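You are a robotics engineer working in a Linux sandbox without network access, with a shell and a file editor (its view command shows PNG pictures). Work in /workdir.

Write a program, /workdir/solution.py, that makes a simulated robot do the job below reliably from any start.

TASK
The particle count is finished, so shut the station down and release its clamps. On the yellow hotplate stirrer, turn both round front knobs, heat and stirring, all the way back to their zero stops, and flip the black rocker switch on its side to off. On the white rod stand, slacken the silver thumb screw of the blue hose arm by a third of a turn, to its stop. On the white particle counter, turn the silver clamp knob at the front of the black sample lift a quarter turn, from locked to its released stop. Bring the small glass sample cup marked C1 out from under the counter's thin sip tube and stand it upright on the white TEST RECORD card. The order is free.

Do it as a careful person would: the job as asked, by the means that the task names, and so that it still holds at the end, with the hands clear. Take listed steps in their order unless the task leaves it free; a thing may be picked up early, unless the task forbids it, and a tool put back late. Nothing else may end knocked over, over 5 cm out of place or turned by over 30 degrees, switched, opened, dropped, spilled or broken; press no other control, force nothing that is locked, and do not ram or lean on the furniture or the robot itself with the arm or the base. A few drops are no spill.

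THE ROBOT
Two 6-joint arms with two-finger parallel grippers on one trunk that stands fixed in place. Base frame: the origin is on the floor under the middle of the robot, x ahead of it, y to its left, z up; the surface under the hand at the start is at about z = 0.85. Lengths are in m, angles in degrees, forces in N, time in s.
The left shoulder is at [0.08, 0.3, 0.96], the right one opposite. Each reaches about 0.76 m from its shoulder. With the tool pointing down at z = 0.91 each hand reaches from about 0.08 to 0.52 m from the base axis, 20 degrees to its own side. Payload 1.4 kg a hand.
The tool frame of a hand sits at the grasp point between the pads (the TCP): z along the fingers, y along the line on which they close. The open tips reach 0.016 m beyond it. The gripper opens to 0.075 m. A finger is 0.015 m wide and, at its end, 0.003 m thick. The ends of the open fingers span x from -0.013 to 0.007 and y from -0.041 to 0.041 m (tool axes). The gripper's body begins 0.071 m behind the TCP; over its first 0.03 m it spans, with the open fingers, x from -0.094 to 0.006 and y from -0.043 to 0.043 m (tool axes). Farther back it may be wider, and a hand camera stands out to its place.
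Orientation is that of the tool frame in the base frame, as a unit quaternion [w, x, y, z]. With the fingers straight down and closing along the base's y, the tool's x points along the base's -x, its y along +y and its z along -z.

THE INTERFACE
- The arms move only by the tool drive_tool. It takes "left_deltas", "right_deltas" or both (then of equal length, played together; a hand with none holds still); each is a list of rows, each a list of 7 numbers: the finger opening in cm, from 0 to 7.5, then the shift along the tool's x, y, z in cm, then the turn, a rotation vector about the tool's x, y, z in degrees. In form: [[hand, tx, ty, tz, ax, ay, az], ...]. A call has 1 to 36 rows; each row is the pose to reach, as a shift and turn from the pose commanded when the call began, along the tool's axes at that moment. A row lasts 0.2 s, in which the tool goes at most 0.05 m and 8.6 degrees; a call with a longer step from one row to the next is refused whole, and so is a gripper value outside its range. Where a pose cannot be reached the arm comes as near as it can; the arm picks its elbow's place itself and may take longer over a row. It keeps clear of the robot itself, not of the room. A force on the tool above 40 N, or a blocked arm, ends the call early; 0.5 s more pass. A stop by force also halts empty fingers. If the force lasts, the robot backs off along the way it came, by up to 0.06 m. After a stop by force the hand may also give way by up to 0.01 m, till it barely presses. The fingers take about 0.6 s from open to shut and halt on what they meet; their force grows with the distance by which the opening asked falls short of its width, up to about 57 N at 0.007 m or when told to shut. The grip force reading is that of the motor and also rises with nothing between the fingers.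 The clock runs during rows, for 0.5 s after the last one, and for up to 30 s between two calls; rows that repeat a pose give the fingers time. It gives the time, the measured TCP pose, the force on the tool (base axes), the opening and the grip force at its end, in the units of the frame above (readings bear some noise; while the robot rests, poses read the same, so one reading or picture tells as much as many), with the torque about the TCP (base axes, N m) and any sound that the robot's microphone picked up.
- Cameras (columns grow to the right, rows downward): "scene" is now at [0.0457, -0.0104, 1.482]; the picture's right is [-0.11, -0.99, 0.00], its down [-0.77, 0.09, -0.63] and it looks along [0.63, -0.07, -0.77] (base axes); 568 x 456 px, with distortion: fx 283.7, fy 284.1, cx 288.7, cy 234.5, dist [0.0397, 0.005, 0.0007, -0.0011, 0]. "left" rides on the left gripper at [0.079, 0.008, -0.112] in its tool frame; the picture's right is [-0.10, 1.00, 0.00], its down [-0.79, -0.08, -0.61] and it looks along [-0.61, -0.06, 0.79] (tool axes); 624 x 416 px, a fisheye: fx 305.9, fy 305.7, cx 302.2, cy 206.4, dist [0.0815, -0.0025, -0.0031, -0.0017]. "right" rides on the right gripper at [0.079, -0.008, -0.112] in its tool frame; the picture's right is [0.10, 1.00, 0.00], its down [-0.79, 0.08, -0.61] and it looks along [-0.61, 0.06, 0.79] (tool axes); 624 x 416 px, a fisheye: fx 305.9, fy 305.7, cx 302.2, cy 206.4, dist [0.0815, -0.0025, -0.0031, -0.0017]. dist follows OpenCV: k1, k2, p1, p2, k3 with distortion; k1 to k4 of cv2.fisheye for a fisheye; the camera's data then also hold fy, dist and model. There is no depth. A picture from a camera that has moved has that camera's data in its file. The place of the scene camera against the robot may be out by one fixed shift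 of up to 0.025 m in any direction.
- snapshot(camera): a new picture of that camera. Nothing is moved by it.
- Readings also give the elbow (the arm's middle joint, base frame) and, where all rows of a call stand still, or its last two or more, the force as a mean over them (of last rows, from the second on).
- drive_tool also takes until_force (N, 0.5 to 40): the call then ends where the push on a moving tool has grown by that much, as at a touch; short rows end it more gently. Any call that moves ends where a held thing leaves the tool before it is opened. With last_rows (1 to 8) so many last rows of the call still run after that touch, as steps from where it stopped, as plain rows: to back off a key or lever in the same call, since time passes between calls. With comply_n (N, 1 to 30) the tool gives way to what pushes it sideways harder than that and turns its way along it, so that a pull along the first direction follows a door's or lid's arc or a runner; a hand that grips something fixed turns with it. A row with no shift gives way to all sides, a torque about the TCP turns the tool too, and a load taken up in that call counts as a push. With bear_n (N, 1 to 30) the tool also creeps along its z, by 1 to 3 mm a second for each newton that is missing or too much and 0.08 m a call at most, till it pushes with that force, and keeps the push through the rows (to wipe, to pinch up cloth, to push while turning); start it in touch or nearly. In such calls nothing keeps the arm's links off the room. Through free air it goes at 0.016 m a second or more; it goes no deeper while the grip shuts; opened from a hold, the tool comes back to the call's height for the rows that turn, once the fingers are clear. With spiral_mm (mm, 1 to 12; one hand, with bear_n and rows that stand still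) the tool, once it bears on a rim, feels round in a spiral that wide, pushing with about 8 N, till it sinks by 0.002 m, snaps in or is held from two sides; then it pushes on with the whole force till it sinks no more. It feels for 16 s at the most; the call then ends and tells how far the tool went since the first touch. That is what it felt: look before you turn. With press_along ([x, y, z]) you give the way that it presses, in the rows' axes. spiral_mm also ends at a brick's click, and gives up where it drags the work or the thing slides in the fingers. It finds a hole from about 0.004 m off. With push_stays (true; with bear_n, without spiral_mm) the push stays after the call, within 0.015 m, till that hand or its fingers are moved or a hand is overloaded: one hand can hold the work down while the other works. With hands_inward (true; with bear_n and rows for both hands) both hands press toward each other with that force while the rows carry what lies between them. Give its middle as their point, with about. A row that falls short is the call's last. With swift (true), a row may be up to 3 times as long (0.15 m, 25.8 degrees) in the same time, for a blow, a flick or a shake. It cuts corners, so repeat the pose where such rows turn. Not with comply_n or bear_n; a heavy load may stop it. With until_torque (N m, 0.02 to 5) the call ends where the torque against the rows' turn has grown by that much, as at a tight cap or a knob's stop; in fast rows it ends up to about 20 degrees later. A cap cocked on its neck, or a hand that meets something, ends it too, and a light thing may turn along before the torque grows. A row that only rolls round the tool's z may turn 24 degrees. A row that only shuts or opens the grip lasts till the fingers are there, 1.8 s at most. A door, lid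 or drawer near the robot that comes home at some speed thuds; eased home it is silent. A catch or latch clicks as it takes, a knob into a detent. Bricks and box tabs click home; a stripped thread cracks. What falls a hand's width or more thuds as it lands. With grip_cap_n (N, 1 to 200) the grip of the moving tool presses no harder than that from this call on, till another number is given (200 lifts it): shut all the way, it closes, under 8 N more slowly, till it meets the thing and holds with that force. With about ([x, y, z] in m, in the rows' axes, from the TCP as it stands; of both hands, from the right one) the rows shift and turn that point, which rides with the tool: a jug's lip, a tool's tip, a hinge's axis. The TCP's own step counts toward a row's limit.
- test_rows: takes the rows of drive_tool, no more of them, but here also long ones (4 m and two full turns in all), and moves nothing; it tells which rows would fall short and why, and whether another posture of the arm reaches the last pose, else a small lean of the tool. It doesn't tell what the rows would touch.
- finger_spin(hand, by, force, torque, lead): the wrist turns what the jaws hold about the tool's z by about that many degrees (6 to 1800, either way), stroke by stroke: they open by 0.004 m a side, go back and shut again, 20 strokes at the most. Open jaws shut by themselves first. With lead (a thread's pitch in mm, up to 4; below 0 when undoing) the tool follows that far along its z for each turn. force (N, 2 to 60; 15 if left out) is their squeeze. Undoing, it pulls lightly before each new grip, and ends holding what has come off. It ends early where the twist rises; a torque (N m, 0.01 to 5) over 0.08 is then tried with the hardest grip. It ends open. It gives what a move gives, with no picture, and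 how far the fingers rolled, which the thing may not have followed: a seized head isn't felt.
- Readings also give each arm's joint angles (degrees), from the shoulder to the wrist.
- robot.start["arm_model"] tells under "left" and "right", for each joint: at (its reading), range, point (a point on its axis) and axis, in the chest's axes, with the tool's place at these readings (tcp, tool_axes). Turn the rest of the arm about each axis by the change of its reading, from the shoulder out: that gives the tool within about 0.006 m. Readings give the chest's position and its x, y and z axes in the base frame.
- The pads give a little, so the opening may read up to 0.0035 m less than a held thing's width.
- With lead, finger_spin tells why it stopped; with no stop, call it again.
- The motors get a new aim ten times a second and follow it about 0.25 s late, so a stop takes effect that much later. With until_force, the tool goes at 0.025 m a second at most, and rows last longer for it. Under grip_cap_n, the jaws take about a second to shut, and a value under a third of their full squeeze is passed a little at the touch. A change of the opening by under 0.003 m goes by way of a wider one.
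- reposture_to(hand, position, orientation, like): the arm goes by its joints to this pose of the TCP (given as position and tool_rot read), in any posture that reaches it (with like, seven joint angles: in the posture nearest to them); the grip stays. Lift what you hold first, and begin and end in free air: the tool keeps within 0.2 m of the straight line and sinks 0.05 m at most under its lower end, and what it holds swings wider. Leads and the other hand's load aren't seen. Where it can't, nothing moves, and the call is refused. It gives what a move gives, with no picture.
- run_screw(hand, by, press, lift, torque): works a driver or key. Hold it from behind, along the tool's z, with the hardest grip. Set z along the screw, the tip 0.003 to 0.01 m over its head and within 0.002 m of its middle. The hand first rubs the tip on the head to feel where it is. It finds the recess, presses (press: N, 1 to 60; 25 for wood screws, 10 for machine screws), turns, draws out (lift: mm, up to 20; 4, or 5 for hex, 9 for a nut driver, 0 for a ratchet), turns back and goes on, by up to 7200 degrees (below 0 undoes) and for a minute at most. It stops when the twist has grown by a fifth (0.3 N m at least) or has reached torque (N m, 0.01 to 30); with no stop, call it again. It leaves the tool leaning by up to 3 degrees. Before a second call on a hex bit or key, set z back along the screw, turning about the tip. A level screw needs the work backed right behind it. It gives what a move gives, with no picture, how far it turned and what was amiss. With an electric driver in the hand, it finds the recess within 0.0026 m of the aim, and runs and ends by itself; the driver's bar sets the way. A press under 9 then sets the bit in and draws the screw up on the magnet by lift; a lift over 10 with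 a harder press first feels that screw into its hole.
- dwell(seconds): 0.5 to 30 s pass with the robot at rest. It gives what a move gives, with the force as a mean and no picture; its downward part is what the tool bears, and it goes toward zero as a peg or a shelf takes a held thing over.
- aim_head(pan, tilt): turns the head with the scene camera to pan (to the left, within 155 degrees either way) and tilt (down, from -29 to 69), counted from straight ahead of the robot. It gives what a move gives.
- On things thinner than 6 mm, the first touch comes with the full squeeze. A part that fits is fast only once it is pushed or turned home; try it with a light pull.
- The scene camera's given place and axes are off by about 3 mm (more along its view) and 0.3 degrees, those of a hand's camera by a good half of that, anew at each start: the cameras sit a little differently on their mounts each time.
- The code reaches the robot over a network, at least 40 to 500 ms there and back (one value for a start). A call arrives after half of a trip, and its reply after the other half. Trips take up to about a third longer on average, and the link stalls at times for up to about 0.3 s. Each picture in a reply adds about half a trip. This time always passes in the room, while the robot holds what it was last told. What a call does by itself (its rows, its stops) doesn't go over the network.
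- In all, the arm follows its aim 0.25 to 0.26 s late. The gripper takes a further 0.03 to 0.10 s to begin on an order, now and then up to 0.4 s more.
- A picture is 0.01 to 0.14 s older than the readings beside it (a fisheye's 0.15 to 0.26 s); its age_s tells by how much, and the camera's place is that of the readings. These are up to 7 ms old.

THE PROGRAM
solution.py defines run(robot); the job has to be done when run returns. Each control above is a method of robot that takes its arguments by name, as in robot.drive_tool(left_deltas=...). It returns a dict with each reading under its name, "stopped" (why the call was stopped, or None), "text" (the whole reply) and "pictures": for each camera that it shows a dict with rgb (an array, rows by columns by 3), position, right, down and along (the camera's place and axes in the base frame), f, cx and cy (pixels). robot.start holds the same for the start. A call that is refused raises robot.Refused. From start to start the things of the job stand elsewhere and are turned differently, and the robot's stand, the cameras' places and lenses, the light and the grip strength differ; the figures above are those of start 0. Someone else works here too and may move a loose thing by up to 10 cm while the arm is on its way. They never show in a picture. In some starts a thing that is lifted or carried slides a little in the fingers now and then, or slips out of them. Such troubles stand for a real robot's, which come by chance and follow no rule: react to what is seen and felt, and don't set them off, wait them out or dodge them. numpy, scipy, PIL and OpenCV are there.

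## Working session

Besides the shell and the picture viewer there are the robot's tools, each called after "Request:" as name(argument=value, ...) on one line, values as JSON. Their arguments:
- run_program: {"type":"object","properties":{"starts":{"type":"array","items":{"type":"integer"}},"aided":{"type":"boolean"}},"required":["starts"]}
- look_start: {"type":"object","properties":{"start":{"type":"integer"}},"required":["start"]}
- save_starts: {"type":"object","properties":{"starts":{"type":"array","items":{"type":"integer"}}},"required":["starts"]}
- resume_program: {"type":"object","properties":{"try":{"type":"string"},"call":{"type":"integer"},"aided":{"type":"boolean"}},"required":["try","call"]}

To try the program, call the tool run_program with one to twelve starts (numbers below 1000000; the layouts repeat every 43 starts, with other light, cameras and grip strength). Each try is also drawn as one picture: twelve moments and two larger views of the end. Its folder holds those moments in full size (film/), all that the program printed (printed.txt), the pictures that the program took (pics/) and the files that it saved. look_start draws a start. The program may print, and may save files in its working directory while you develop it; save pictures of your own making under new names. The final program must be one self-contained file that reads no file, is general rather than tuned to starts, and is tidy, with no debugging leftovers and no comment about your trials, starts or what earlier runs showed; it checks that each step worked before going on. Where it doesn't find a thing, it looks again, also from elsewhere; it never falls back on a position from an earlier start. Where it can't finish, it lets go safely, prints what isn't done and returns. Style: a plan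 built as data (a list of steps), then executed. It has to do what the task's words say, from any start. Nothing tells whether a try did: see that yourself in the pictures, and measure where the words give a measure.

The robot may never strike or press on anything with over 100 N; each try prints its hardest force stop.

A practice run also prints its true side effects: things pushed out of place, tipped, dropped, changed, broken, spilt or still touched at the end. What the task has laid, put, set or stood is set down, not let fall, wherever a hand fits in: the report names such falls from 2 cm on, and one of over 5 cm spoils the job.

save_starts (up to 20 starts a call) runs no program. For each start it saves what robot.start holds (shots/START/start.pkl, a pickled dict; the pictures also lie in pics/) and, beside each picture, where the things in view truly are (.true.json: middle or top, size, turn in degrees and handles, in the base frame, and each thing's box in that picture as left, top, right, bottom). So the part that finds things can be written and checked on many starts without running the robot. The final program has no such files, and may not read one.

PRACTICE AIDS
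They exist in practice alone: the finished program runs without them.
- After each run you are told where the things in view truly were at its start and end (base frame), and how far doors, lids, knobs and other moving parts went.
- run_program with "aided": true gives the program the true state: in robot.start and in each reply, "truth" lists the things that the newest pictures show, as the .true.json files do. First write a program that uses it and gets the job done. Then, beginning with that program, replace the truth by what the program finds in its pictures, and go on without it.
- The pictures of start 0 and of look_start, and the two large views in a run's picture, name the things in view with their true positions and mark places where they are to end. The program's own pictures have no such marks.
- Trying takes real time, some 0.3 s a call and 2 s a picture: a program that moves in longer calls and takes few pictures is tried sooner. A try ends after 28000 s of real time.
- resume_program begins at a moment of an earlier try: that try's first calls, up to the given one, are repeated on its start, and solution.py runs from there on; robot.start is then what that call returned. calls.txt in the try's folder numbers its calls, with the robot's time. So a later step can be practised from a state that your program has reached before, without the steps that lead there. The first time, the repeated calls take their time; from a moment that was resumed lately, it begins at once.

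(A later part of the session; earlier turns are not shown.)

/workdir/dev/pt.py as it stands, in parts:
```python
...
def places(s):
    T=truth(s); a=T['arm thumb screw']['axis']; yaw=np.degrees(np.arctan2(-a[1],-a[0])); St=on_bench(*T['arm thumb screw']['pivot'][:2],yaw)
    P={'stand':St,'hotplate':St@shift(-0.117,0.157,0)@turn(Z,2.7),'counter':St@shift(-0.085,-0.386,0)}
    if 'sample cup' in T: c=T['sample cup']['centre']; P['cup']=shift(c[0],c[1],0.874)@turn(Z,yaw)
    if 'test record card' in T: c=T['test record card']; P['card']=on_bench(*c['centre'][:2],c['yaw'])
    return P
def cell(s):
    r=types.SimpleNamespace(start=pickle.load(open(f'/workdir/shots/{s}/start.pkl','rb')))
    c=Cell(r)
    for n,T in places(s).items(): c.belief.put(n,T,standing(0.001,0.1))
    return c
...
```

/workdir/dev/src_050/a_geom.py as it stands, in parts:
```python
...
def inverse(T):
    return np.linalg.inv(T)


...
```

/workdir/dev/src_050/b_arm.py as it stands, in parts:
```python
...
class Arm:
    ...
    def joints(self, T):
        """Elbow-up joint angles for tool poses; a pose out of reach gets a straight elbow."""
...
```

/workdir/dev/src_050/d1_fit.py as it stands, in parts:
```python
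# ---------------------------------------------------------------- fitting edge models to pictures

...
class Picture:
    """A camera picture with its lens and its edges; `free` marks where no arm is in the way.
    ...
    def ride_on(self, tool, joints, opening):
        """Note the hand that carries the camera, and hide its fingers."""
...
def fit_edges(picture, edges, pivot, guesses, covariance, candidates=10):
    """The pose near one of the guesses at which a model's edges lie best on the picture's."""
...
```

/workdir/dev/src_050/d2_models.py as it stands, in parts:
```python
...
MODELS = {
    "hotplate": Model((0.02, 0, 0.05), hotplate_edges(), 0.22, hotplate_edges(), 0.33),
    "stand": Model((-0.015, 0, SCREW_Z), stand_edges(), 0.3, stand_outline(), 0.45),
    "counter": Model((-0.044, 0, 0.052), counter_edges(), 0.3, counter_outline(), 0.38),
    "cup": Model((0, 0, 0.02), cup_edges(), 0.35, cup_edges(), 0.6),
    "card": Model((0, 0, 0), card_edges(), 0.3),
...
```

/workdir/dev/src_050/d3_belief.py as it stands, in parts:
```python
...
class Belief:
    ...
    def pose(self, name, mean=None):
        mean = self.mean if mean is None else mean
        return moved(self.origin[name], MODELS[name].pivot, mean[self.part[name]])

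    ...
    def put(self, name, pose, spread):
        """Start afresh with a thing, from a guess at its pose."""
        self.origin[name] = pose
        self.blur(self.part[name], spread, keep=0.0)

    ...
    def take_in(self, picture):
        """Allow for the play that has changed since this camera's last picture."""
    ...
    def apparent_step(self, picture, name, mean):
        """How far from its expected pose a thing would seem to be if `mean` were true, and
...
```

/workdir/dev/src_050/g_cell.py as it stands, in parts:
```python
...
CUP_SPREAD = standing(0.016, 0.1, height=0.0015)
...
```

View /workdir/view/b.png

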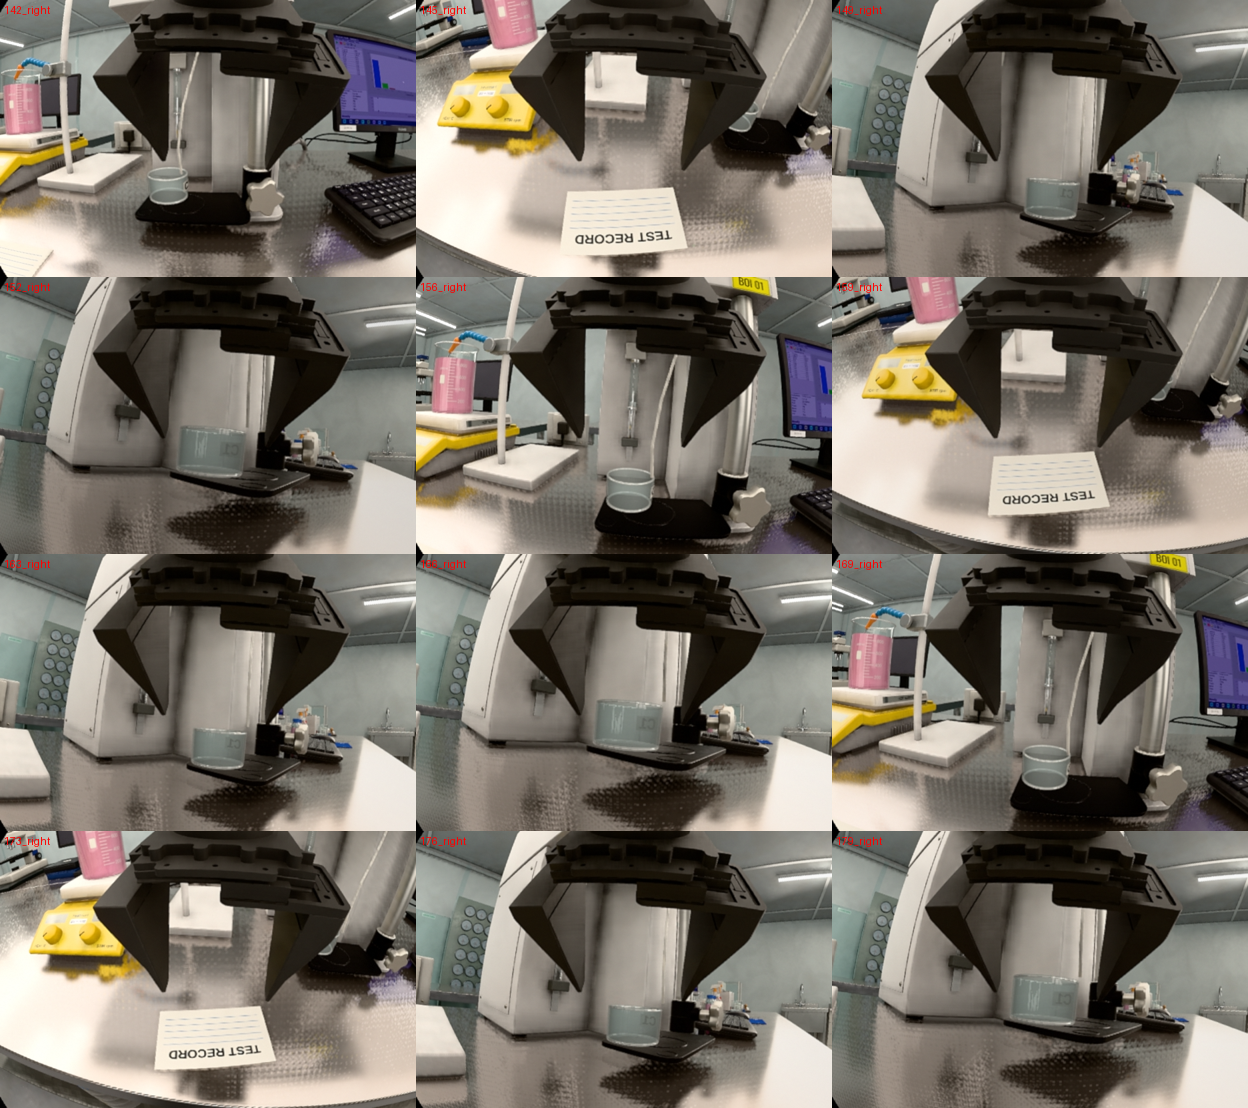

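```bash
cd /workdir && sed -n 110,290p src/d1_fit.py && cat > dev/c4.py <<'E'
from pt import *
import json,cv2,glob
def load(f):
    d=json.load(open(f[:-4]+'.json')); d['rgb']=cv2.imread(f)[...,::-1].copy(); return Picture('right',d)
run='runs/050_start7020/pics/'
c=cell(11); h=c.hands[1]
st=c.reading; mount=inverse(h.reported)@Picture('right',st['pictures']['right']).frame
for n in (149,152,163,166,176,179,186,189,196,199):
    p=load(run+'%d_right.png'%n); T=p.frame@inverse(mount); p.ride_on(T,h.motors.joints(T),0.075)
    b=c.belief; b.put('cup',places(11)['cup'],CUP_SPREAD); b.take_in(p)
    sl=b.apparent_step(p,'cup',b.mean)[1]; m=MODELS['cup']
    f=fit_edges(p,m.near,m.pivot,b.pose('cup'),sl@b.covariance@sl.T)
    print(n,'share %.2f support %.0f'%(f.share,f.support),np.round(f.step*[1000,1000,1000,1,1,1],1))
E
python dev/c4.py; grep -h "FIT .* cup" runs/048*/printed.txt | awk '{print $6}' | sort -n | uniq | head -12 | tr '\n' ' '; echo; grep -h "FIT .* cup BAD" runs/0[234]*/printed.txt | awk '{print $3, $6, $7}' | sort -k2 -n | tail -20 | tr '\n' ';'
```

```text
            squared = (straight ** 2).sum(-1, keepdims=True)
            straight = flat / (1 + squared * (self.lens[0] + squared * self.lens[1]))
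        rays = np.c_[straight, np.ones(len(straight))] @ self.frame[:3, :3].T
        return self.frame[:3, 3] + rays * (z - self.frame[2, 3]) / rays[:, 2:]

    def cells(self, pixels):
        """Flat indices of the nearest pixels; those outside the picture land on its border."""
        u, v = (np.clip(pixels[..., k] + 0.5, 0, int(self.size[k]) - 1).astype(np.int32) for k in (0, 1))
        return v * self.size[0] + u

    def shows(self, pixels):
        return self.free.ravel()[self.cells(pixels)] > 0

    def sample(self, image, pixels):
        return map_coordinates(image, [pixels[..., 1], pixels[..., 0]], order=1, mode="nearest")

    def trace(self, edges, poses):
        """For each pose: the edge points in the camera's frame, their left in the picture,
        and whether they face the camera."""
        T = inverse(self.frame) @ poses
        sight = edges["point"] - inverse(T)[..., None, :3, 3]
        distance = np.linalg.norm(sight, axis=-1, keepdims=True)
        right = np.cross(sight, edges["along"])
        off_axis = np.linalg.norm(right, axis=-1, keepdims=True)
        radius = edges["radius"][:, None]
        radius = np.hypot(radius, (radius > 0) * distance * 0.8 / self.focal[0])
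        points = edges["point"] + right * radius / np.sqrt(
            np.maximum(off_axis ** 2 - radius ** 2, 1e-6))
        ahead = carry(T, points + 0.001 * edges["along"])
        points = carry(T, points)
        left = unit(self.through_lens(ahead) - self.through_lens(points))[..., ::-1] * [1, -1]
        facing = np.einsum("...nj,nkj->...nk", sight / distance, edges["facing"])
        seen = ((facing <= -0.08 * np.abs(edges["facing"]).max(-1)).all(-1)
                & (off_axis > 0.25 * distance)[..., 0])
        return points, left, seen

    @cached_property
    def nearby_edges(self):
        """By channel, signedness and direction: how much more of an edge lies near each
        pixel than lies about there anyway."""
        def above_chance(near):
            return 100 * self.free * (cv2.GaussianBlur(near, (0, 0), self.slack / 2)
                                      - 0.8 * cv2.blur(near, (10 * self.slack + 1,) * 2))

        disc = cv2.getStructuringElement(cv2.MORPH_ELLIPSE, (2 * self.slack - 1,) * 2)
        maps = np.zeros((2, 2, DIRECTIONS, *self.free.shape), np.int8)
        for channel, (du, dv) in enumerate(self.slopes):
            for k in range(DIRECTIONS // 2):
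                cos, sin = np.float32([f(2 * np.pi * k / DIRECTIONS) for f in (np.cos, np.sin)])
                across, aslant = du * cos + dv * sin, dv * cos - du * sin
                up, down = (cv2.dilate(edge_strength(sign * across, aslant) * self.free, disc)
                            for sign in (1, -1))
                maps[channel, 0, k::DIRECTIONS // 2] = above_chance(np.maximum(up, down))
                maps[channel, 1, k::DIRECTIONS // 2] = above_chance(up), above_chance(down)
        return maps.ravel()

    def rough_scores(self, edges, pose, pivot, steps):
        """How well the edges fit, to within a few pixels, after each small step from a pose."""
        points, left, seen = self.trace(edges, pose)
        edges, points, left = edges[seen], points[seen], left[seen]
        angle = np.arctan2(left[:, 1], left[:, 0]) + np.pi * (edges["sign"] < 0)
        plane = ((2 * edges["channel"] + (edges["sign"] != 0)) * DIRECTIONS
                 + np.round(angle / (2 * np.pi) * DIRECTIONS).astype(int) % DIRECTIONS)
        axes = self.frame[:3, None, :3]
        levers = points - carry(inverse(self.frame) @ pose, pivot)
        basis = np.float32([points, *(axes + 0 * points), *np.radians(np.cross(axes, levers))])
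        return np.concatenate([
            self.nearby_edges[plane * self.free.size + self.cells(self.through_lens(
                np.tensordot(np.float32(np.c_[np.ones(len(some)), some]), basis, 1)))] @ edges["weight"]
            for some in np.array_split(steps, len(steps) // 200 + 1)]) / 100

    def match(self, edges, poses, reach):
        """Search across each edge: its place and left, the best edge's offset and strength,
        and the weight of those in view."""
        points, left, seen = self.trace(edges, poses)
        pixels = self.through_lens(points)
        steps = np.arange(-reach - 0.5, reach + 0.6, 0.5)
        probes = pixels[..., None, :] + steps[:, None] * left[..., None, :]
        channel = np.broadcast_to(edges["channel"][:, None], probes.shape[:-1])
        slope = np.stack([map_coordinates(slopes, [channel, probes[..., 1], probes[..., 0]], order=1)
                          for slopes in self.slopes.swapaxes(0, 1)], -1)
        across = (slope * left[..., None, :]).sum(-1)
        aslant = (slope * (left[..., ::-1] * [1, -1])[..., None, :]).sum(-1)
        sign = edges["sign"][:, None]
        across = np.where(sign == 0, np.abs(across), sign * across)
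        before, here, after = across[..., :-2], across[..., 1:-1], across[..., 2:]
        strength = edge_strength(here, aslant[..., 1:-1]) * ((here >= before) & (here > after))
        offset = steps[1:-1] + 0.25 * (after - before) / np.maximum(2 * here - before - after, 1e-6)
        best = np.argmax(strength * np.maximum(here, 0) ** 0.25
                         * np.exp(-0.5 * (steps[1:-1] / reach * 1.3) ** 2), -1)[..., None]
        offset, strength = (np.take_along_axis(a, best, -1)[..., 0] for a in (offset, strength))
        return (pixels, left, np.clip(offset, -reach, reach), strength,
                edges["weight"] * seen * self.shows(pixels))


def edge_strength(across, aslant):
    """From 0 to 1: how clearly a slope runs across an edge."""
    across = np.maximum(across, 0) ** 2
    return across / (across + 6 * aslant ** 2 + 0.02)


@dataclass
class Fit:
    """A fitted pose as a step from a guess. `support` is the weight of the edges that were
    found where they should be, and `share` their part of all those in view."""
    guess: np.ndarray
    step: np.ndarray
    covariance: np.ndarray
    share: float
    support: float


def moved(poses, pivot, steps):
    """Poses after steps (shift, then rotation vector, in base axes) about a point of theirs."""
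    centre = (poses @ np.r_[pivot, 1])[..., :3]
    return shift(centre + steps[..., :3]) @ turn(steps[..., 3:]) @ shift(-centre) @ poses


def likely_steps(covariance, pace):
    """A grid of the shifts that a covariance allows, each with the turns that may go with it."""
    variances, axes = np.linalg.eigh(covariance[:3, :3])
    reach = 3.2 * np.sqrt(variances) + pace
    shifts = np.transpose(grid(*[pace * np.arange(-(r // pace), r // pace + 1) for r in reach]))
    shifts = shifts[np.linalg.norm(shifts / reach, axis=1) <= 1.05] @ axes.T
    gain = covariance[3:, :3] @ inverse(covariance[:3, :3] + pace ** 2 * np.eye(3))
    variances, axes = np.linalg.eigh(covariance[3:, 3:] - gain @ covariance[:3, 3:])
    twists = [0 * X] + [sign * 1.2 * np.sqrt(variance) * axis for sign in (-1, 1)
                        for variance, axis in zip(variances, axes.T) if variance > 4]
    return np.concatenate([np.c_[shifts, shifts @ gain.T + twist] for twist in twists])


def fit_edges(picture, edges, pivot, guesses, covariance, candidates=10):
    """The pose near one of the guesses at which a model's edges lie best on the picture's."""
    guesses = np.reshape(guesses, (-1, 4, 4))
    stiffness = inverse(covariance)

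    def surprise(steps):
        return np.einsum("ki,ij,kj->k", steps, stiffness, steps)

    distance = np.linalg.norm(carry(guesses, [pivot])[:, 0] - picture.frame[:3, 3], axis=-1)
    pace = 1.4 * picture.slack * np.median(distance) / picture.focal[0]
    tried = likely_steps(covariance, pace)
    sparse = edges[::len(edges) // (200 if len(guesses) < 100 else 60) + 1]
    scores = np.array([picture.rough_scores(sparse, guess, pivot, tried) for guess in guesses])
    scores -= 0.3 * np.log1p(surprise(tried))
    origins, steps = [], []
    for _ in range(candidates):
        g, k = np.unravel_index(np.argmax(scores), scores.shape)
        origins.append(guesses[g])
        steps.append(tried[k])
        scores[g, np.linalg.norm(tried[:, :3] - tried[k, :3], axis=1) < 1.8 * pace] = -np.inf
    origins, steps = np.array([*origins, origins[0]]), np.array([*steps, np.zeros(6)])

    nudges = np.diag(np.r_[[1e-4] * 3, [0.02] * 3])
    for reach in np.maximum(picture.slack * np.array([2, 1.5, 1.5, 1, 1, 0.75, 0.5, 0.5]), 1.5):
        pixels, left, offset, strength, weight = picture.match(edges, moved(origins, pivot, steps), reach)
        nudged = moved(origins[:, None], pivot, steps[:, None] + nudges)
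        change = picture.through_lens(picture.trace(edges, nudged)[0]) - pixels[:, None]
        jacobian = (change * left[:, None]).sum(-1) / nudges.diagonal()[:, None]
        prior = stiffness / np.maximum(surprise(steps) / 16, 1)[:, None, None]
        update = np.zeros_like(steps)
        for _ in range(4):
            miss = offset - np.einsum("kin,ki->kn", jacobian, update)
            trust = 0.3 * weight * strength / (1 + (miss / (0.35 * reach)) ** 2) ** 2 / (reach / 2) ** 2
            weighted = jacobian * trust[:, None]
            information = weighted @ jacobian.transpose(0, 2, 1)
            update = np.linalg.solve(information + prior,
                                     weighted @ offset[..., None] - prior @ steps[..., None])[..., 0]
        steps = steps + update
    support, weight = agreement(picture, edges, moved(origins, pivot, steps))
    best = np.argmax(support - 0.2 * weight - 8 * np.log1p(surprise(steps) / 16))
    return Fit(origins[best], steps[best], inverse(information[best] + stiffness),
               support[best] / max(weight[best], 1), support[best])


def agreement(picture, edges, poses):
    """The weight of the edges found where they should be, and of all those in view."""
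    _, _, offset, strength, weight = picture.match(edges, poses, 2.0)
    return (weight * strength * np.exp(-0.5 * offset ** 2)).sum(-1), weight.sum(-1)


149 share 0.50 support 59 [-0.9  0.9  6.3 -1.6  0.5  0.4]
152 share 0.32 support 37 [-1.4 -0.7  6.  -1.6  0.4  0.1]
163 share 0.44 support 52 [-0.5  0.1  6.1 -1.2  0.   0.2]
166 share 0.31 support 36 [ 0.7 -4.4  5.1 -1.3 -0.3 -0.2]
176 share 0.45 support 53 [-1.3  1.2  6.2 -1.3  0.1  0.2]
179 share 0.34 support 42 [-28.5   0.4 -27.7   1.6   5.5   1. ]
186 share 0.24 support 16 [-27.6   3.3 -16.7   0.5   2.8  -0.8]
189 share 0.44 support 52 [-0.4  0.1  6.5 -1.2  0.   0.2]
196 share 0.76 support 103 [ 6.3 -3.8  7.5 -3.1 -1.6  1.3]
199 share 0.24 support 16 [-28.3   4.2 -16.6   0.6   2.9  -0.8]
0.41 0.47 0.48 0.50 0.53 0.54 0.55 0.56 0.57 0.58 0.59 0.60 
```

```bash
cd /workdir && ls && ls src dev | head -120 && wc -l src/*.py && diff -r src dev/src_050 && echo same
```

```text
dev
pics
runs
shots
solution.py
src
start0
view
dev:
aid_vision.py
aid_wrap.py
ba.py
c1.py
c2.py
c3.py
c4.py
cam.py
clean_036.py
clean_043.py
clean_050.py
cmd_.py
ct.pkl
ct_T.pkl
cu.py
ds.py
e1.py
e2.py
e3.py
f1.py
f10.py
f11.py
f12.py
f2.py
f3.py
f4.py
f5.py
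f6.py
f7.py
f8.py
f9.py
feas.py
fin.py
fin2.py
fr.py
fr2.py
fr3.py
fr4.py
fric.py
ft.py
g1.py
g2.py
g3.py
g4.py
g5.py
hp.pkl
hp_T.pkl
keep_solution.py
kp.py
lg.sh
lib0.py
lint.py
lp.py
m_ct.py
m_hp.py
m_st.py
mk.sh
mkaid.sh
mont.py
old
p1.py
p10.py
p11.py
p2.py
p3.py
p4.py
p5.py
p6.py
p7.py
p8.py
p9.py
pba.py
pk.py
pk2.py
plantest.py
pt.py
rp.py
seg.sh
sm.py
spy.py
src_036
src_040
src_042
src_043
src_050
st.pkl
st_T.pkl
summ.py
sw.py
sw.sh
t1.py
t10.py
t11.py
t12.py
t13.py
t14.py
t15.py
t16.py
t17.py
t18.py
t19.py
t2.py
t20.py
t21.py
t22.py
t23.py
t24.py
t3.py
t4.py
t5.py
t6.py
t7.py
t8.py
t9.py
touch.py
tp.py
tr.py
tube.py
tube2.py
   99 src/a_geom.py
  129 src/b_arm.py
   88 src/c_things.py
  290 src/d1_fit.py
  129 src/d2_models.py
  131 src/d3_belief.py
   90 src/d4_read.py
  234 src/e_hand.py
  264 src/f_plans.py
  132 src/g_cell.py
  286 src/h_steps.py
   43 src/z_run.py
 1915 total
same
```

```bash
cd /workdir && cat src/f_plans.py
```

```text
# ---------------------------------------------------------------- choosing grasps

FINGER_GAP = 0.011
BRUSH = 0.002
NEAR, FAR = 0.03, 0.08


def strain(q):
    """The cost of postures near a joint limit, or so stretched that the tool is hard to place."""
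    room = joint_room(q)
    cost = 0.6 * np.maximum(12 - room, 0) + 0.03 * np.maximum(55 - q[..., 2], 0) ** 2
    return np.where(room > 0, cost, np.inf)


def tightness(gap, least=0.0):
    """The cost of passing a solid so closely."""
    return np.where(gap > least, 3000 * np.maximum(0.007 - gap, 0), np.inf)


def rate(arm, stages, opening, solids):
    """For moves given by their tool poses at some stages: the worst strain and the least clearance."""
    strains, gaps = np.zeros(len(stages[0])), np.full(len(stages[0]), AMPLE_GAP)
    for poses in stages:
        alive = np.flatnonzero(np.isfinite(strains) & (gaps > -2 * BRUSH))
        if len(alive):
            q = arm.joints(poses[alive])
            strains[alive] = np.maximum(strains[alive], strain(q))
            q, alive = q[np.isfinite(strains[alive])], alive[np.isfinite(strains[alive])]
        if len(alive):
            gaps[alive] = np.minimum(gaps[alive], arm.clearance(q, opening, solids))
    return strains, gaps


def cost_of(arm, stages, opening, solids, least_gap=0.0):
    strains, gaps = rate(arm, stages, opening, solids)
    return strains + tightness(gaps, least_gap)


def way_in(poses):
    """The stages of a straight way in along the fingers."""
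    return [drawn_back(poses, back) for back in (0, NEAR / 2, NEAR, FAR)]


@dataclass
class Stroke:
    """One grip on a dial: the tool's pose in the dial's frame, and how far it can turn."""
    hand: Hand
    grasp: np.ndarray
    degrees: float


def plan_stroke(cell, hands, dial, wanted, sink):
    """The best grip for turning a dial anticlockwise by up to `wanted` degrees and then
    lowering it by `sink`."""
    rolls = np.arange(180, -180, -5)
    grips = [(lean, tilt, short) for lean in dial.leans
             for tilt, short in ((0, 0.007), (0, 0.0105), (7, 0.009), (-7, 0.009))]
    solids = cell.solids(without=dial.name)
    best, best_cost = None, np.inf
    for hand, (lean, tilt, short) in product(hands, grips):
        style = 0.25 * abs(lean) + abs(tilt) + 1500 * (short - 0.007) + 2 * (hand is not cell.working)
        if style > best_cost:
            continue
        grasps = turn(Z, rolls) @ turn(Y, lean) @ turn(X, tilt) @ shift(0, 0, -short)
        poses = cell.pose(dial.device) @ dial.frame @ grasps
        turning = cost_of(hand.arm, [poses], dial.width, solids)
        if np.isinf(turning).all():
            continue
        entering = leaving = cost_of(hand.arm, way_in(poses), dial.width + 2 * FINGER_GAP, solids)
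        if sink:
            leaving = np.maximum(entering, cost_of(hand.arm, way_in(shift(0, 0, -sink) @ poses), 0, []))
        for count in range(int(np.ceil(wanted / 5)), 1, -1):
            costs = np.max([np.roll(turning, -k) for k in range(count + 1)], axis=0)
            costs += np.maximum(entering, np.roll(leaving, -count)) + style + 0.02 * np.abs(rolls - 2.5 * count)
            if 5 * count < wanted:
                costs += 15 + 0.45 * (wanted - 5 * count)
            first = np.argmin(costs)
            if costs[first] < best_cost:
                best, best_cost = Stroke(hand, grasps[first], min(5 * count, wanted)), costs[first]
    if best is None:
        raise Trouble(f"the {dial.name} is out of reach")
    return best


PRESS_GAP = 0.014
SWITCH_STANDOFF = np.array([-0.06, 0.055, 0.025])
LEAST_ELBOW = 30


@dataclass
class Press:
    """The tool's pose with the shut fingertips on the switch, from the point that they touch."""
    hand: Hand
    touch: np.ndarray

    def at(self, spot, easing):
        """The tool's pose for touching a spot. To keep the elbow bent, the fingers may
        slant up to `easing` degrees less."""
        poses = spot @ turn(Z, np.arange(easing + 1)) @ self.touch
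        poses = poses[self.hand.arm.joints(poses)[:, 2] > LEAST_ELBOW]
        if not len(poses):
            raise Trouble("the switch is out of reach")
        return poses[0]


def swing(arm, hotplate, distance):
    """The turn of the whole arm about its base that takes the fingers so far out from the switch.
    Unlike a straight move, it keeps their height."""
    lever = np.cross(Z, carry(hotplate, SWITCH_BUTTON) - arm.base[:3, 3]) @ hotplate[:3, 1]
    return arm.base @ turn(Z, np.degrees(distance / lever)) @ inverse(arm.base)


def finger_corners(section):
    """The corners of a section of the shut fingers."""
    z, back, front, thickness = FINGER[section]
    return np.array(list(product((back, front), (-thickness, thickness), [z])))


def plan_press(cell, hands):
    """The best pose for the press. The fingers must slant enough to leave the rocker's
    front half room to come out."""
    pitch, yaw, roll = grid(np.arange(10, 46, 2.5), np.arange(-50, -7, 2.5), np.arange(-100, 21, 20))
    turns = aim(pitch, yaw, roll)
    tip, flank = ((carry(turns, finger_corners(section)) @ ROCKER_FACING).min(1) for section in (0, 3))
    slant = np.degrees(np.arcsin((flank - tip) / (FINGER[0][0] - FINGER[3][0]) / 1.25))
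    inward = unit((-ROCKER_FACING @ turns[:, :3, :3])[:, :2])
    contact = np.c_[np.clip(0.009 * inward, *finger_corners(0)[[0, -1], :2]), np.full(len(turns), TIP_Z)]
    touches = turns @ shift(-contact)
    style = (0.4 * np.maximum(10 - slant, 0) ** 2 + 0.2 * np.abs(slant - 13)
             + 0.05 * np.hypot(pitch - 25, roll + 100))
    hotplate, choices = cell.pose("hotplate"), []
    spot = hotplate @ shift(SWITCH_BUTTON)
    for hand in hands:
        stages = [T @ touches for T in (spot @ shift(-0.012 * Z), spot @ shift(SWITCH_STANDOFF),
                                        swing(hand.arm, hotplate, PRESS_GAP) @ spot)]
        strains, gaps = rate(hand.arm, stages, 0, cell.solids())
        costs = style + strains + tightness(gaps + 0.004, 0.004)
        choices.append((costs.min(), Press(hand, touches[np.argmin(costs)])))
    cost, press = min(choices, key=lambda choice: choice[0])
    if np.isinf(cost):
        raise Trouble("the switch is out of reach")
    return press


LIFT_OFF = 0.002
# The cup goes low, but high enough to clear the card even if it slides down in the fingers.
CARRY_HEIGHT = 0.038
LONGEST_STRETCH = 0.07
PLATFORM_FRONT = np.array([-0.03, 0.099])


@dataclass
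class Haul:
    """A move of the cup: the tool's pose on the cup, and where the cup is to stand."""
    hand: Hand
    grasp: np.ndarray
    opening: float
    goal: np.ndarray
    to_card: bool


def on_platform(cell, cup):
    """Whether the cup stands on the lift's platform, or hangs over it."""
    foot = np.r_[cup[:2, 3], BENCH_Z + PLATFORM_Z / 2]
    return PLATFORM.placed(cell.pose("counter")).distance(foot) < 0


def card_middle(cell):
    return cell.pose("card")[:3, 3] + CARD_THICKNESS * Z


def plan_haul(cell, hands):
    """The best way to take the cup to the card, or first to a spot where it is easier to grip."""
    pitch, yaw, short, height = grid([26, 28, 30, 34, 38, 42, 48, 56, 68], np.arange(-76, 77, 4),
                                     [0.002, 0.007, 0.011], [0.028, 0.024, 0.02])
    grasps = turn(Z, yaw) @ shift(-short[:, None] * X + height[:, None] * Z) @ aim(pitch)
    style = 0.15 * np.abs(pitch - 48) + 40000 * short ** 2 + np.where(height > 0.024, 4, 250 * (0.024 - height))
    counter, cup, card = cell.pose("counter"), cell.pose("cup"), card_middle(cell)
    solids, choices = cell.solids(without="cup"), []
    openings = np.array([FULL_OPENING, 0.069, 0.064])
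    narrowness = 100 * (FULL_OPENING - openings) + tightness(openings / 2 - CUP_RADIUS) / 2
    for hand in hands:
        entering = np.transpose([cost_of(hand.arm, way_in(cup @ grasps), opening, solids, -BRUSH)
                                 for opening in openings]) + narrowness
        gripping = tightness(rate(hand.arm, [cup @ grasps], 2 * CUP_RADIUS, solids)[1], -BRUSH)
        costs = entering.min(1) + gripping / 2 + style + 0.05 * np.abs(hand.arm.joints(cup @ grasps)[:, 4])
        choices += [(costs[k], hand, grasps[k], openings[np.argmin(entering[k])])
                    for k in np.flatnonzero(np.isfinite(costs))]
    choices = sorted(choices, key=lambda choice: choice[0])[:250]
    goals = [(0, card)]
    front = carry(counter, [*PLATFORM_FRONT, PLATFORM_Z])
    if on_platform(cell, cup) and np.linalg.norm(front - cup[:3, 3]) > 0.015:
        goals.append((10, front))
    goals += [(40 + 40 * part, np.r_[(card + part * (cup[:3, 3] - card))[:2], BENCH_Z]) for part in (0.25, 0.5)]
    best, best_cost = None, np.inf
    for detour, goal in goals:
        for cost, hand, grasp, opening in choices:
            if cost + detour > best_cost:
                break
            extra, _ = plan_way(cell, hand, cup, grasp, goal)
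            if cost + detour + extra < best_cost:
                best, best_cost = Haul(hand, grasp, opening, goal, goal is card), cost + detour + extra
    if best is None:
        raise Trouble("the cup cannot be taken to the card")
    return best


def raised(cup):
    return shift(0, 0, BENCH_Z + CARRY_HEIGHT - cup[2, 3]) @ cup


def plan_way(cell, hand, cup, grasp, goal):
    """The cost of an upright carry to just over `goal`, and the cup's poses at the stops on
    the way; no stops where there is no way."""
    arm, solids, counter = hand.arm, cell.solids(without="cup"), cell.pose("counter")
    lifted, end = shift(0, 0, LIFT_OFF) @ cup, shift(goal - cup[:3, 3]) @ cup
    if on_platform(cell, end):
        stops = [lifted, shift(0, 0, LIFT_OFF) @ end]
        cost = cost_of_way(arm, stops + [end], grasp, solids)
        return cost, stops if np.isfinite(cost) else []
    way_out = [raised(cup)]
    if on_platform(cell, cup):
        out = shift(-(carry(inverse(counter), cup[:3, 3])[0] + 0.064 + CUP_RADIUS) * counter[:3, 0])
        way_out = [lifted, out @ lifted, out @ raised(cup)]
    twists = np.arange(-120, 121, 10)
    ends = end @ turn(Z, twists)
    costs = 0.05 * np.abs(twists) + cost_of(
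        arm, [ends @ grasp, drawn_back(ends @ grasp, 0.06)], FULL_OPENING, solids)
    for k in [k for k in np.argsort(costs)[:3] if np.isfinite(costs[k])]:
        stops = [*way_out, *between(way_out[-1], raised(ends[k]), LONGEST_STRETCH, angle=40)]
        cost = costs[k] + cost_of_way(arm, stops, grasp, solids)
        if np.isfinite(cost):
            return cost, stops
    return np.inf, []


def cost_of_way(arm, way, grasp, solids):
    """The cost of the tightest place that the hand passes with the cup."""
    cups = np.concatenate([way[:1], *[between(a, b, 0.01) for a, b in zip(way, way[1:])]])
    strains, gaps = rate(arm, [cups @ grasp], 2 * CUP_RADIUS, solids)
    skin = carry(cups, np.r_[ring(CUP_RADIUS, 0.005)[::10], ring(CUP_RADIUS, 0.03)[::10]])
    if np.isinf(strains).any() or any(solid.distance(skin).min() < 0 for solid in solids):
        return np.inf
    return tightness(gaps.min(), -3 * BRUSH) / 2


def plan_views(cell, hand, pose, sight):
    """Tool poses from which the hand camera sees a thing well, each with its cost."""
    pitch, yaw, roll, back = grid(
        sight.pitch + np.array([0, 12, -12, 24, -24]), np.arange(-60, 61, 15),
        [0, 25, -25], sight.back + np.array([0, 0.04, 0.08, -0.03]))
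    poses = pose @ shift(sight.point) @ aim(pitch, yaw, roll) @ shift(-back[:, None] * Z)
    strains, gap = rate(hand.arm, [poses], FULL_OPENING, cell.solids())
    wanted_gap = 0.04 if hand.has_seen else 0.065
    costs = (0.5 * np.abs(pitch - sight.pitch) + 0.35 * np.abs(yaw) + 0.3 * np.abs(roll) + strains
             + 200 * np.abs(back - sight.back) + 1500 * np.maximum(wanted_gap - gap, 0))
    views = []
    for k in np.argsort(costs):
        if len(views) < 4 and np.isfinite(costs[k]) and gap[k] > 0.65 * wanted_gap and all(
                np.linalg.norm(rotvec(inverse(T) @ poses[k])) > 20 for _, T in views):
            views.append((costs[k], poses[k]))
    return views
```

```bash
cd /workdir && cat src/g_cell.py src/z_run.py
```

```text
# ---------------------------------------------------------------- the robot and its looking

# How far outward the arms are parked, and how the head is turned from its first pan and tilt.
OVERVIEWS = [(25, 0, 0), (-30, 0, 0), (25, 25, -6), (25, -25, -6), (25, 0, -20), (-30, 55, -6), (-30, -55, -6)]
CUP_SPREAD = standing(0.016, 0.1, height=0.0015)
CARD_SPREAD = standing(0.018, 1.5)


class Cell:
    """The robot, its latest readings, and what it believes about the things."""

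    def __init__(self, robot):
        self.robot = robot
        self.reading = robot.start
        self.first_gaze = self.gaze = tuple(robot.start["head pan, tilt"])
        self.belief = Belief()
        self.hands = [Hand(self, side) for side in SIDES]
        self.working = None
        self.screw_turned = 0.0

    def call(self, control, **arguments):
        try:
            self.reading = getattr(self.robot, control)(**arguments)
        except self.robot.Refused as refusal:
            raise Trouble(f"{control} was refused: {refusal}") from refusal

    def pose(self, name):
        return self.belief.pose(name)

    def solids(self, without=None):
        """Everything known that an arm has to keep clear of."""
        solids = [BENCH, TRUNK]
        for name in self.belief.origin:
            pose = self.pose(name)
            solids += [solid.placed(pose) for solid in SOLIDS[name] if solid.name != without]
            if name == "stand":
                solids.append(STAND_FOOT.placed(on_bench(*pose[:2, 3], heading(pose))))
        return solids

    def use(self, hand):
        """Let a hand work next; the other one is parked first."""
        for other in self.hands:
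            if other is not hand:
                other.park()
        self.working = hand

    def picture(self, hand=None):
        """A picture from a hand's camera, or else from the head's."""
        camera = hand.side if hand else "scene"
        self.call("dwell", seconds=0.5)
        picture = Picture(camera, self.robot.snapshot(camera=camera)["pictures"][camera])
        if hand:
            picture.ride_on(hand.reported, hand.joints, hand.read("opening"))
        self.belief.take_in(picture)
        for other in self.hands:
            if other is not hand:
                centres, radii = other.arm.balls(other.joints, other.read("opening"))
                picture.hide_balls(centres[0], radii)
        return picture

    def overviews(self):
        """One head picture after another, with the arms and the head placed anew for each."""
        for outward, pan, tilt in OVERVIEWS:
            for hand in self.hands:
                hand.park(outward)
            gaze = self.first_gaze[0] + pan, self.first_gaze[1] + tilt
            if gaze != self.gaze:
                self.call("aim_head", pan=gaze[0], tilt=gaze[1])
                self.belief.blur(self.belief.part["scene"], 0.3 * HEAD_SPREAD)
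                self.gaze = gaze
            yield self.picture()

    def cup_spots(self, middle, reach):
        """Poses spread over the platform and the bench, at which to look for the cup."""
        counter = self.pose("counter")
        steps = 0.07 * np.arange(-(reach // 0.07), reach // 0.07 + 1)
        return np.array([counter @ shift(-0.007, y, PLATFORM_Z) for y in (0.06, 0.12)] + [
            on_bench(middle[0] + x, middle[1] + y, heading(counter)) @ shift(0, 0, CARD_THICKNESS / 2)
            for x, y in product(steps, steps)])

    def makes_out(self, picture, name):
        """Whether a picture shows a thing where it was, or not far off; the belief learns from it."""
        belief = self.belief
        if name == "card":
            x, y, yaw = grid(*[(-0.09, 0, 0.09)] * 2, np.arange(0, 360, 9))
            spots = self.pose(name) @ shift(np.c_[x, y, 0 * x]) @ turn(Z, yaw)
            return (belief.search(picture, name, [self.pose(name)], standing(0.008, 3))
                    or belief.search(picture, name, spots, CARD_SPREAD))
        if name != "cup":
            return belief.observe(picture, name) or belief.observe(picture, name, doubt=1.0)
        middle = self.pose(name if name in belief.origin else "counter")[:3, 3]
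        return belief.search(picture, name, self.cup_spots(middle, 0.15), CUP_SPREAD)

    def measure(self, hand, name):
        """Measure a thing with a hand's camera, from where the hand is."""
        picture = self.picture(hand)
        if not self.makes_out(picture, name):
            raise Trouble(f"the {name} is not to be seen from the {hand.side} hand")
        hand.has_seen.add(name)
        return picture

    def inspect(self, name, read=None, hands=None):
        """Measure a thing from one place after another, until that and `read(picture)` succeed."""
        views = [(cost + 10 * (hand is not self.working), hand, T) for hand in hands or self.hands
                 for cost, T in plan_views(self, hand, self.viewpoint(name), SIGHTS[name])]
        reason = "it is out of reach"
        for _, hand, T in sorted(views, key=lambda view: view[0])[:2 if name == "card" else 4]:
            try:
                self.use(hand)
                hand.grip = FULL_OPENING
                hand.go_to(T)
                picture = self.measure(hand, name)
                return read(picture) if read else None
            except Trouble as trouble:
                reason = trouble
        raise Trouble(f"no good look at the {name}: {reason}")

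    def viewpoint(self, name):
        """The frame from which a thing is looked at; the card has no front of its own."""
        pose = self.pose(name)
        return on_bench(*pose[:2, 3], heading(self.pose("counter"))) if name == "card" else pose

    def prepared(self, name, plan, *arguments):
        """A plan for one of the hands, made after that hand has had a look at the thing."""
        choice = plan(self, self.hands, *arguments)
        if name not in choice.hand.has_seen:
            self.inspect(name, hands=[choice.hand])
            choice = plan(self, [choice.hand], *arguments)
        self.use(choice.hand)
        return choice


# ---------------------------------------------------------------- the job

@dataclass
class Step:
    """One part of the job. The rest is given up if a vital one fails."""
    title: str
    action: callable
    arguments: tuple = ()
    vital: bool = False


PLAN = [
    Step("find the devices", survey, vital=True),
    Step("turn the heat knob to zero", zero_knob, (HEAT_KNOB,)),
    Step("turn the stirring knob to zero", zero_knob, (STIR_KNOB,)),
    Step("switch the hotplate off", switch_off),
    Step("slacken the thumb screw", slacken_screw),
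    Step("stand the cup on the card", move_cup),
    Step("release the lift clamp", release_clamp),
    Step("see that the cup still stands on the card", move_cup),
    Step("clear the hands", clear_hands),
]
TRIES = 6


def attempt(cell, step):
    """Carry out a step, trying again after trouble; tells whether it is done."""
    for _ in range(TRIES):
        try:
            step.action(cell, *step.arguments)
            return True
        except (Trouble, np.linalg.LinAlgError) as trouble:
            reason = trouble
    print(f"Not done: {step.title} ({reason})")
    return False


def run(robot):
    cell = Cell(robot)
    for index, step in enumerate(PLAN):
        if not attempt(cell, step) and step.vital:
            print("Not begun: " + "; ".join(later.title for later in PLAN[index + 1:]))
            return
```

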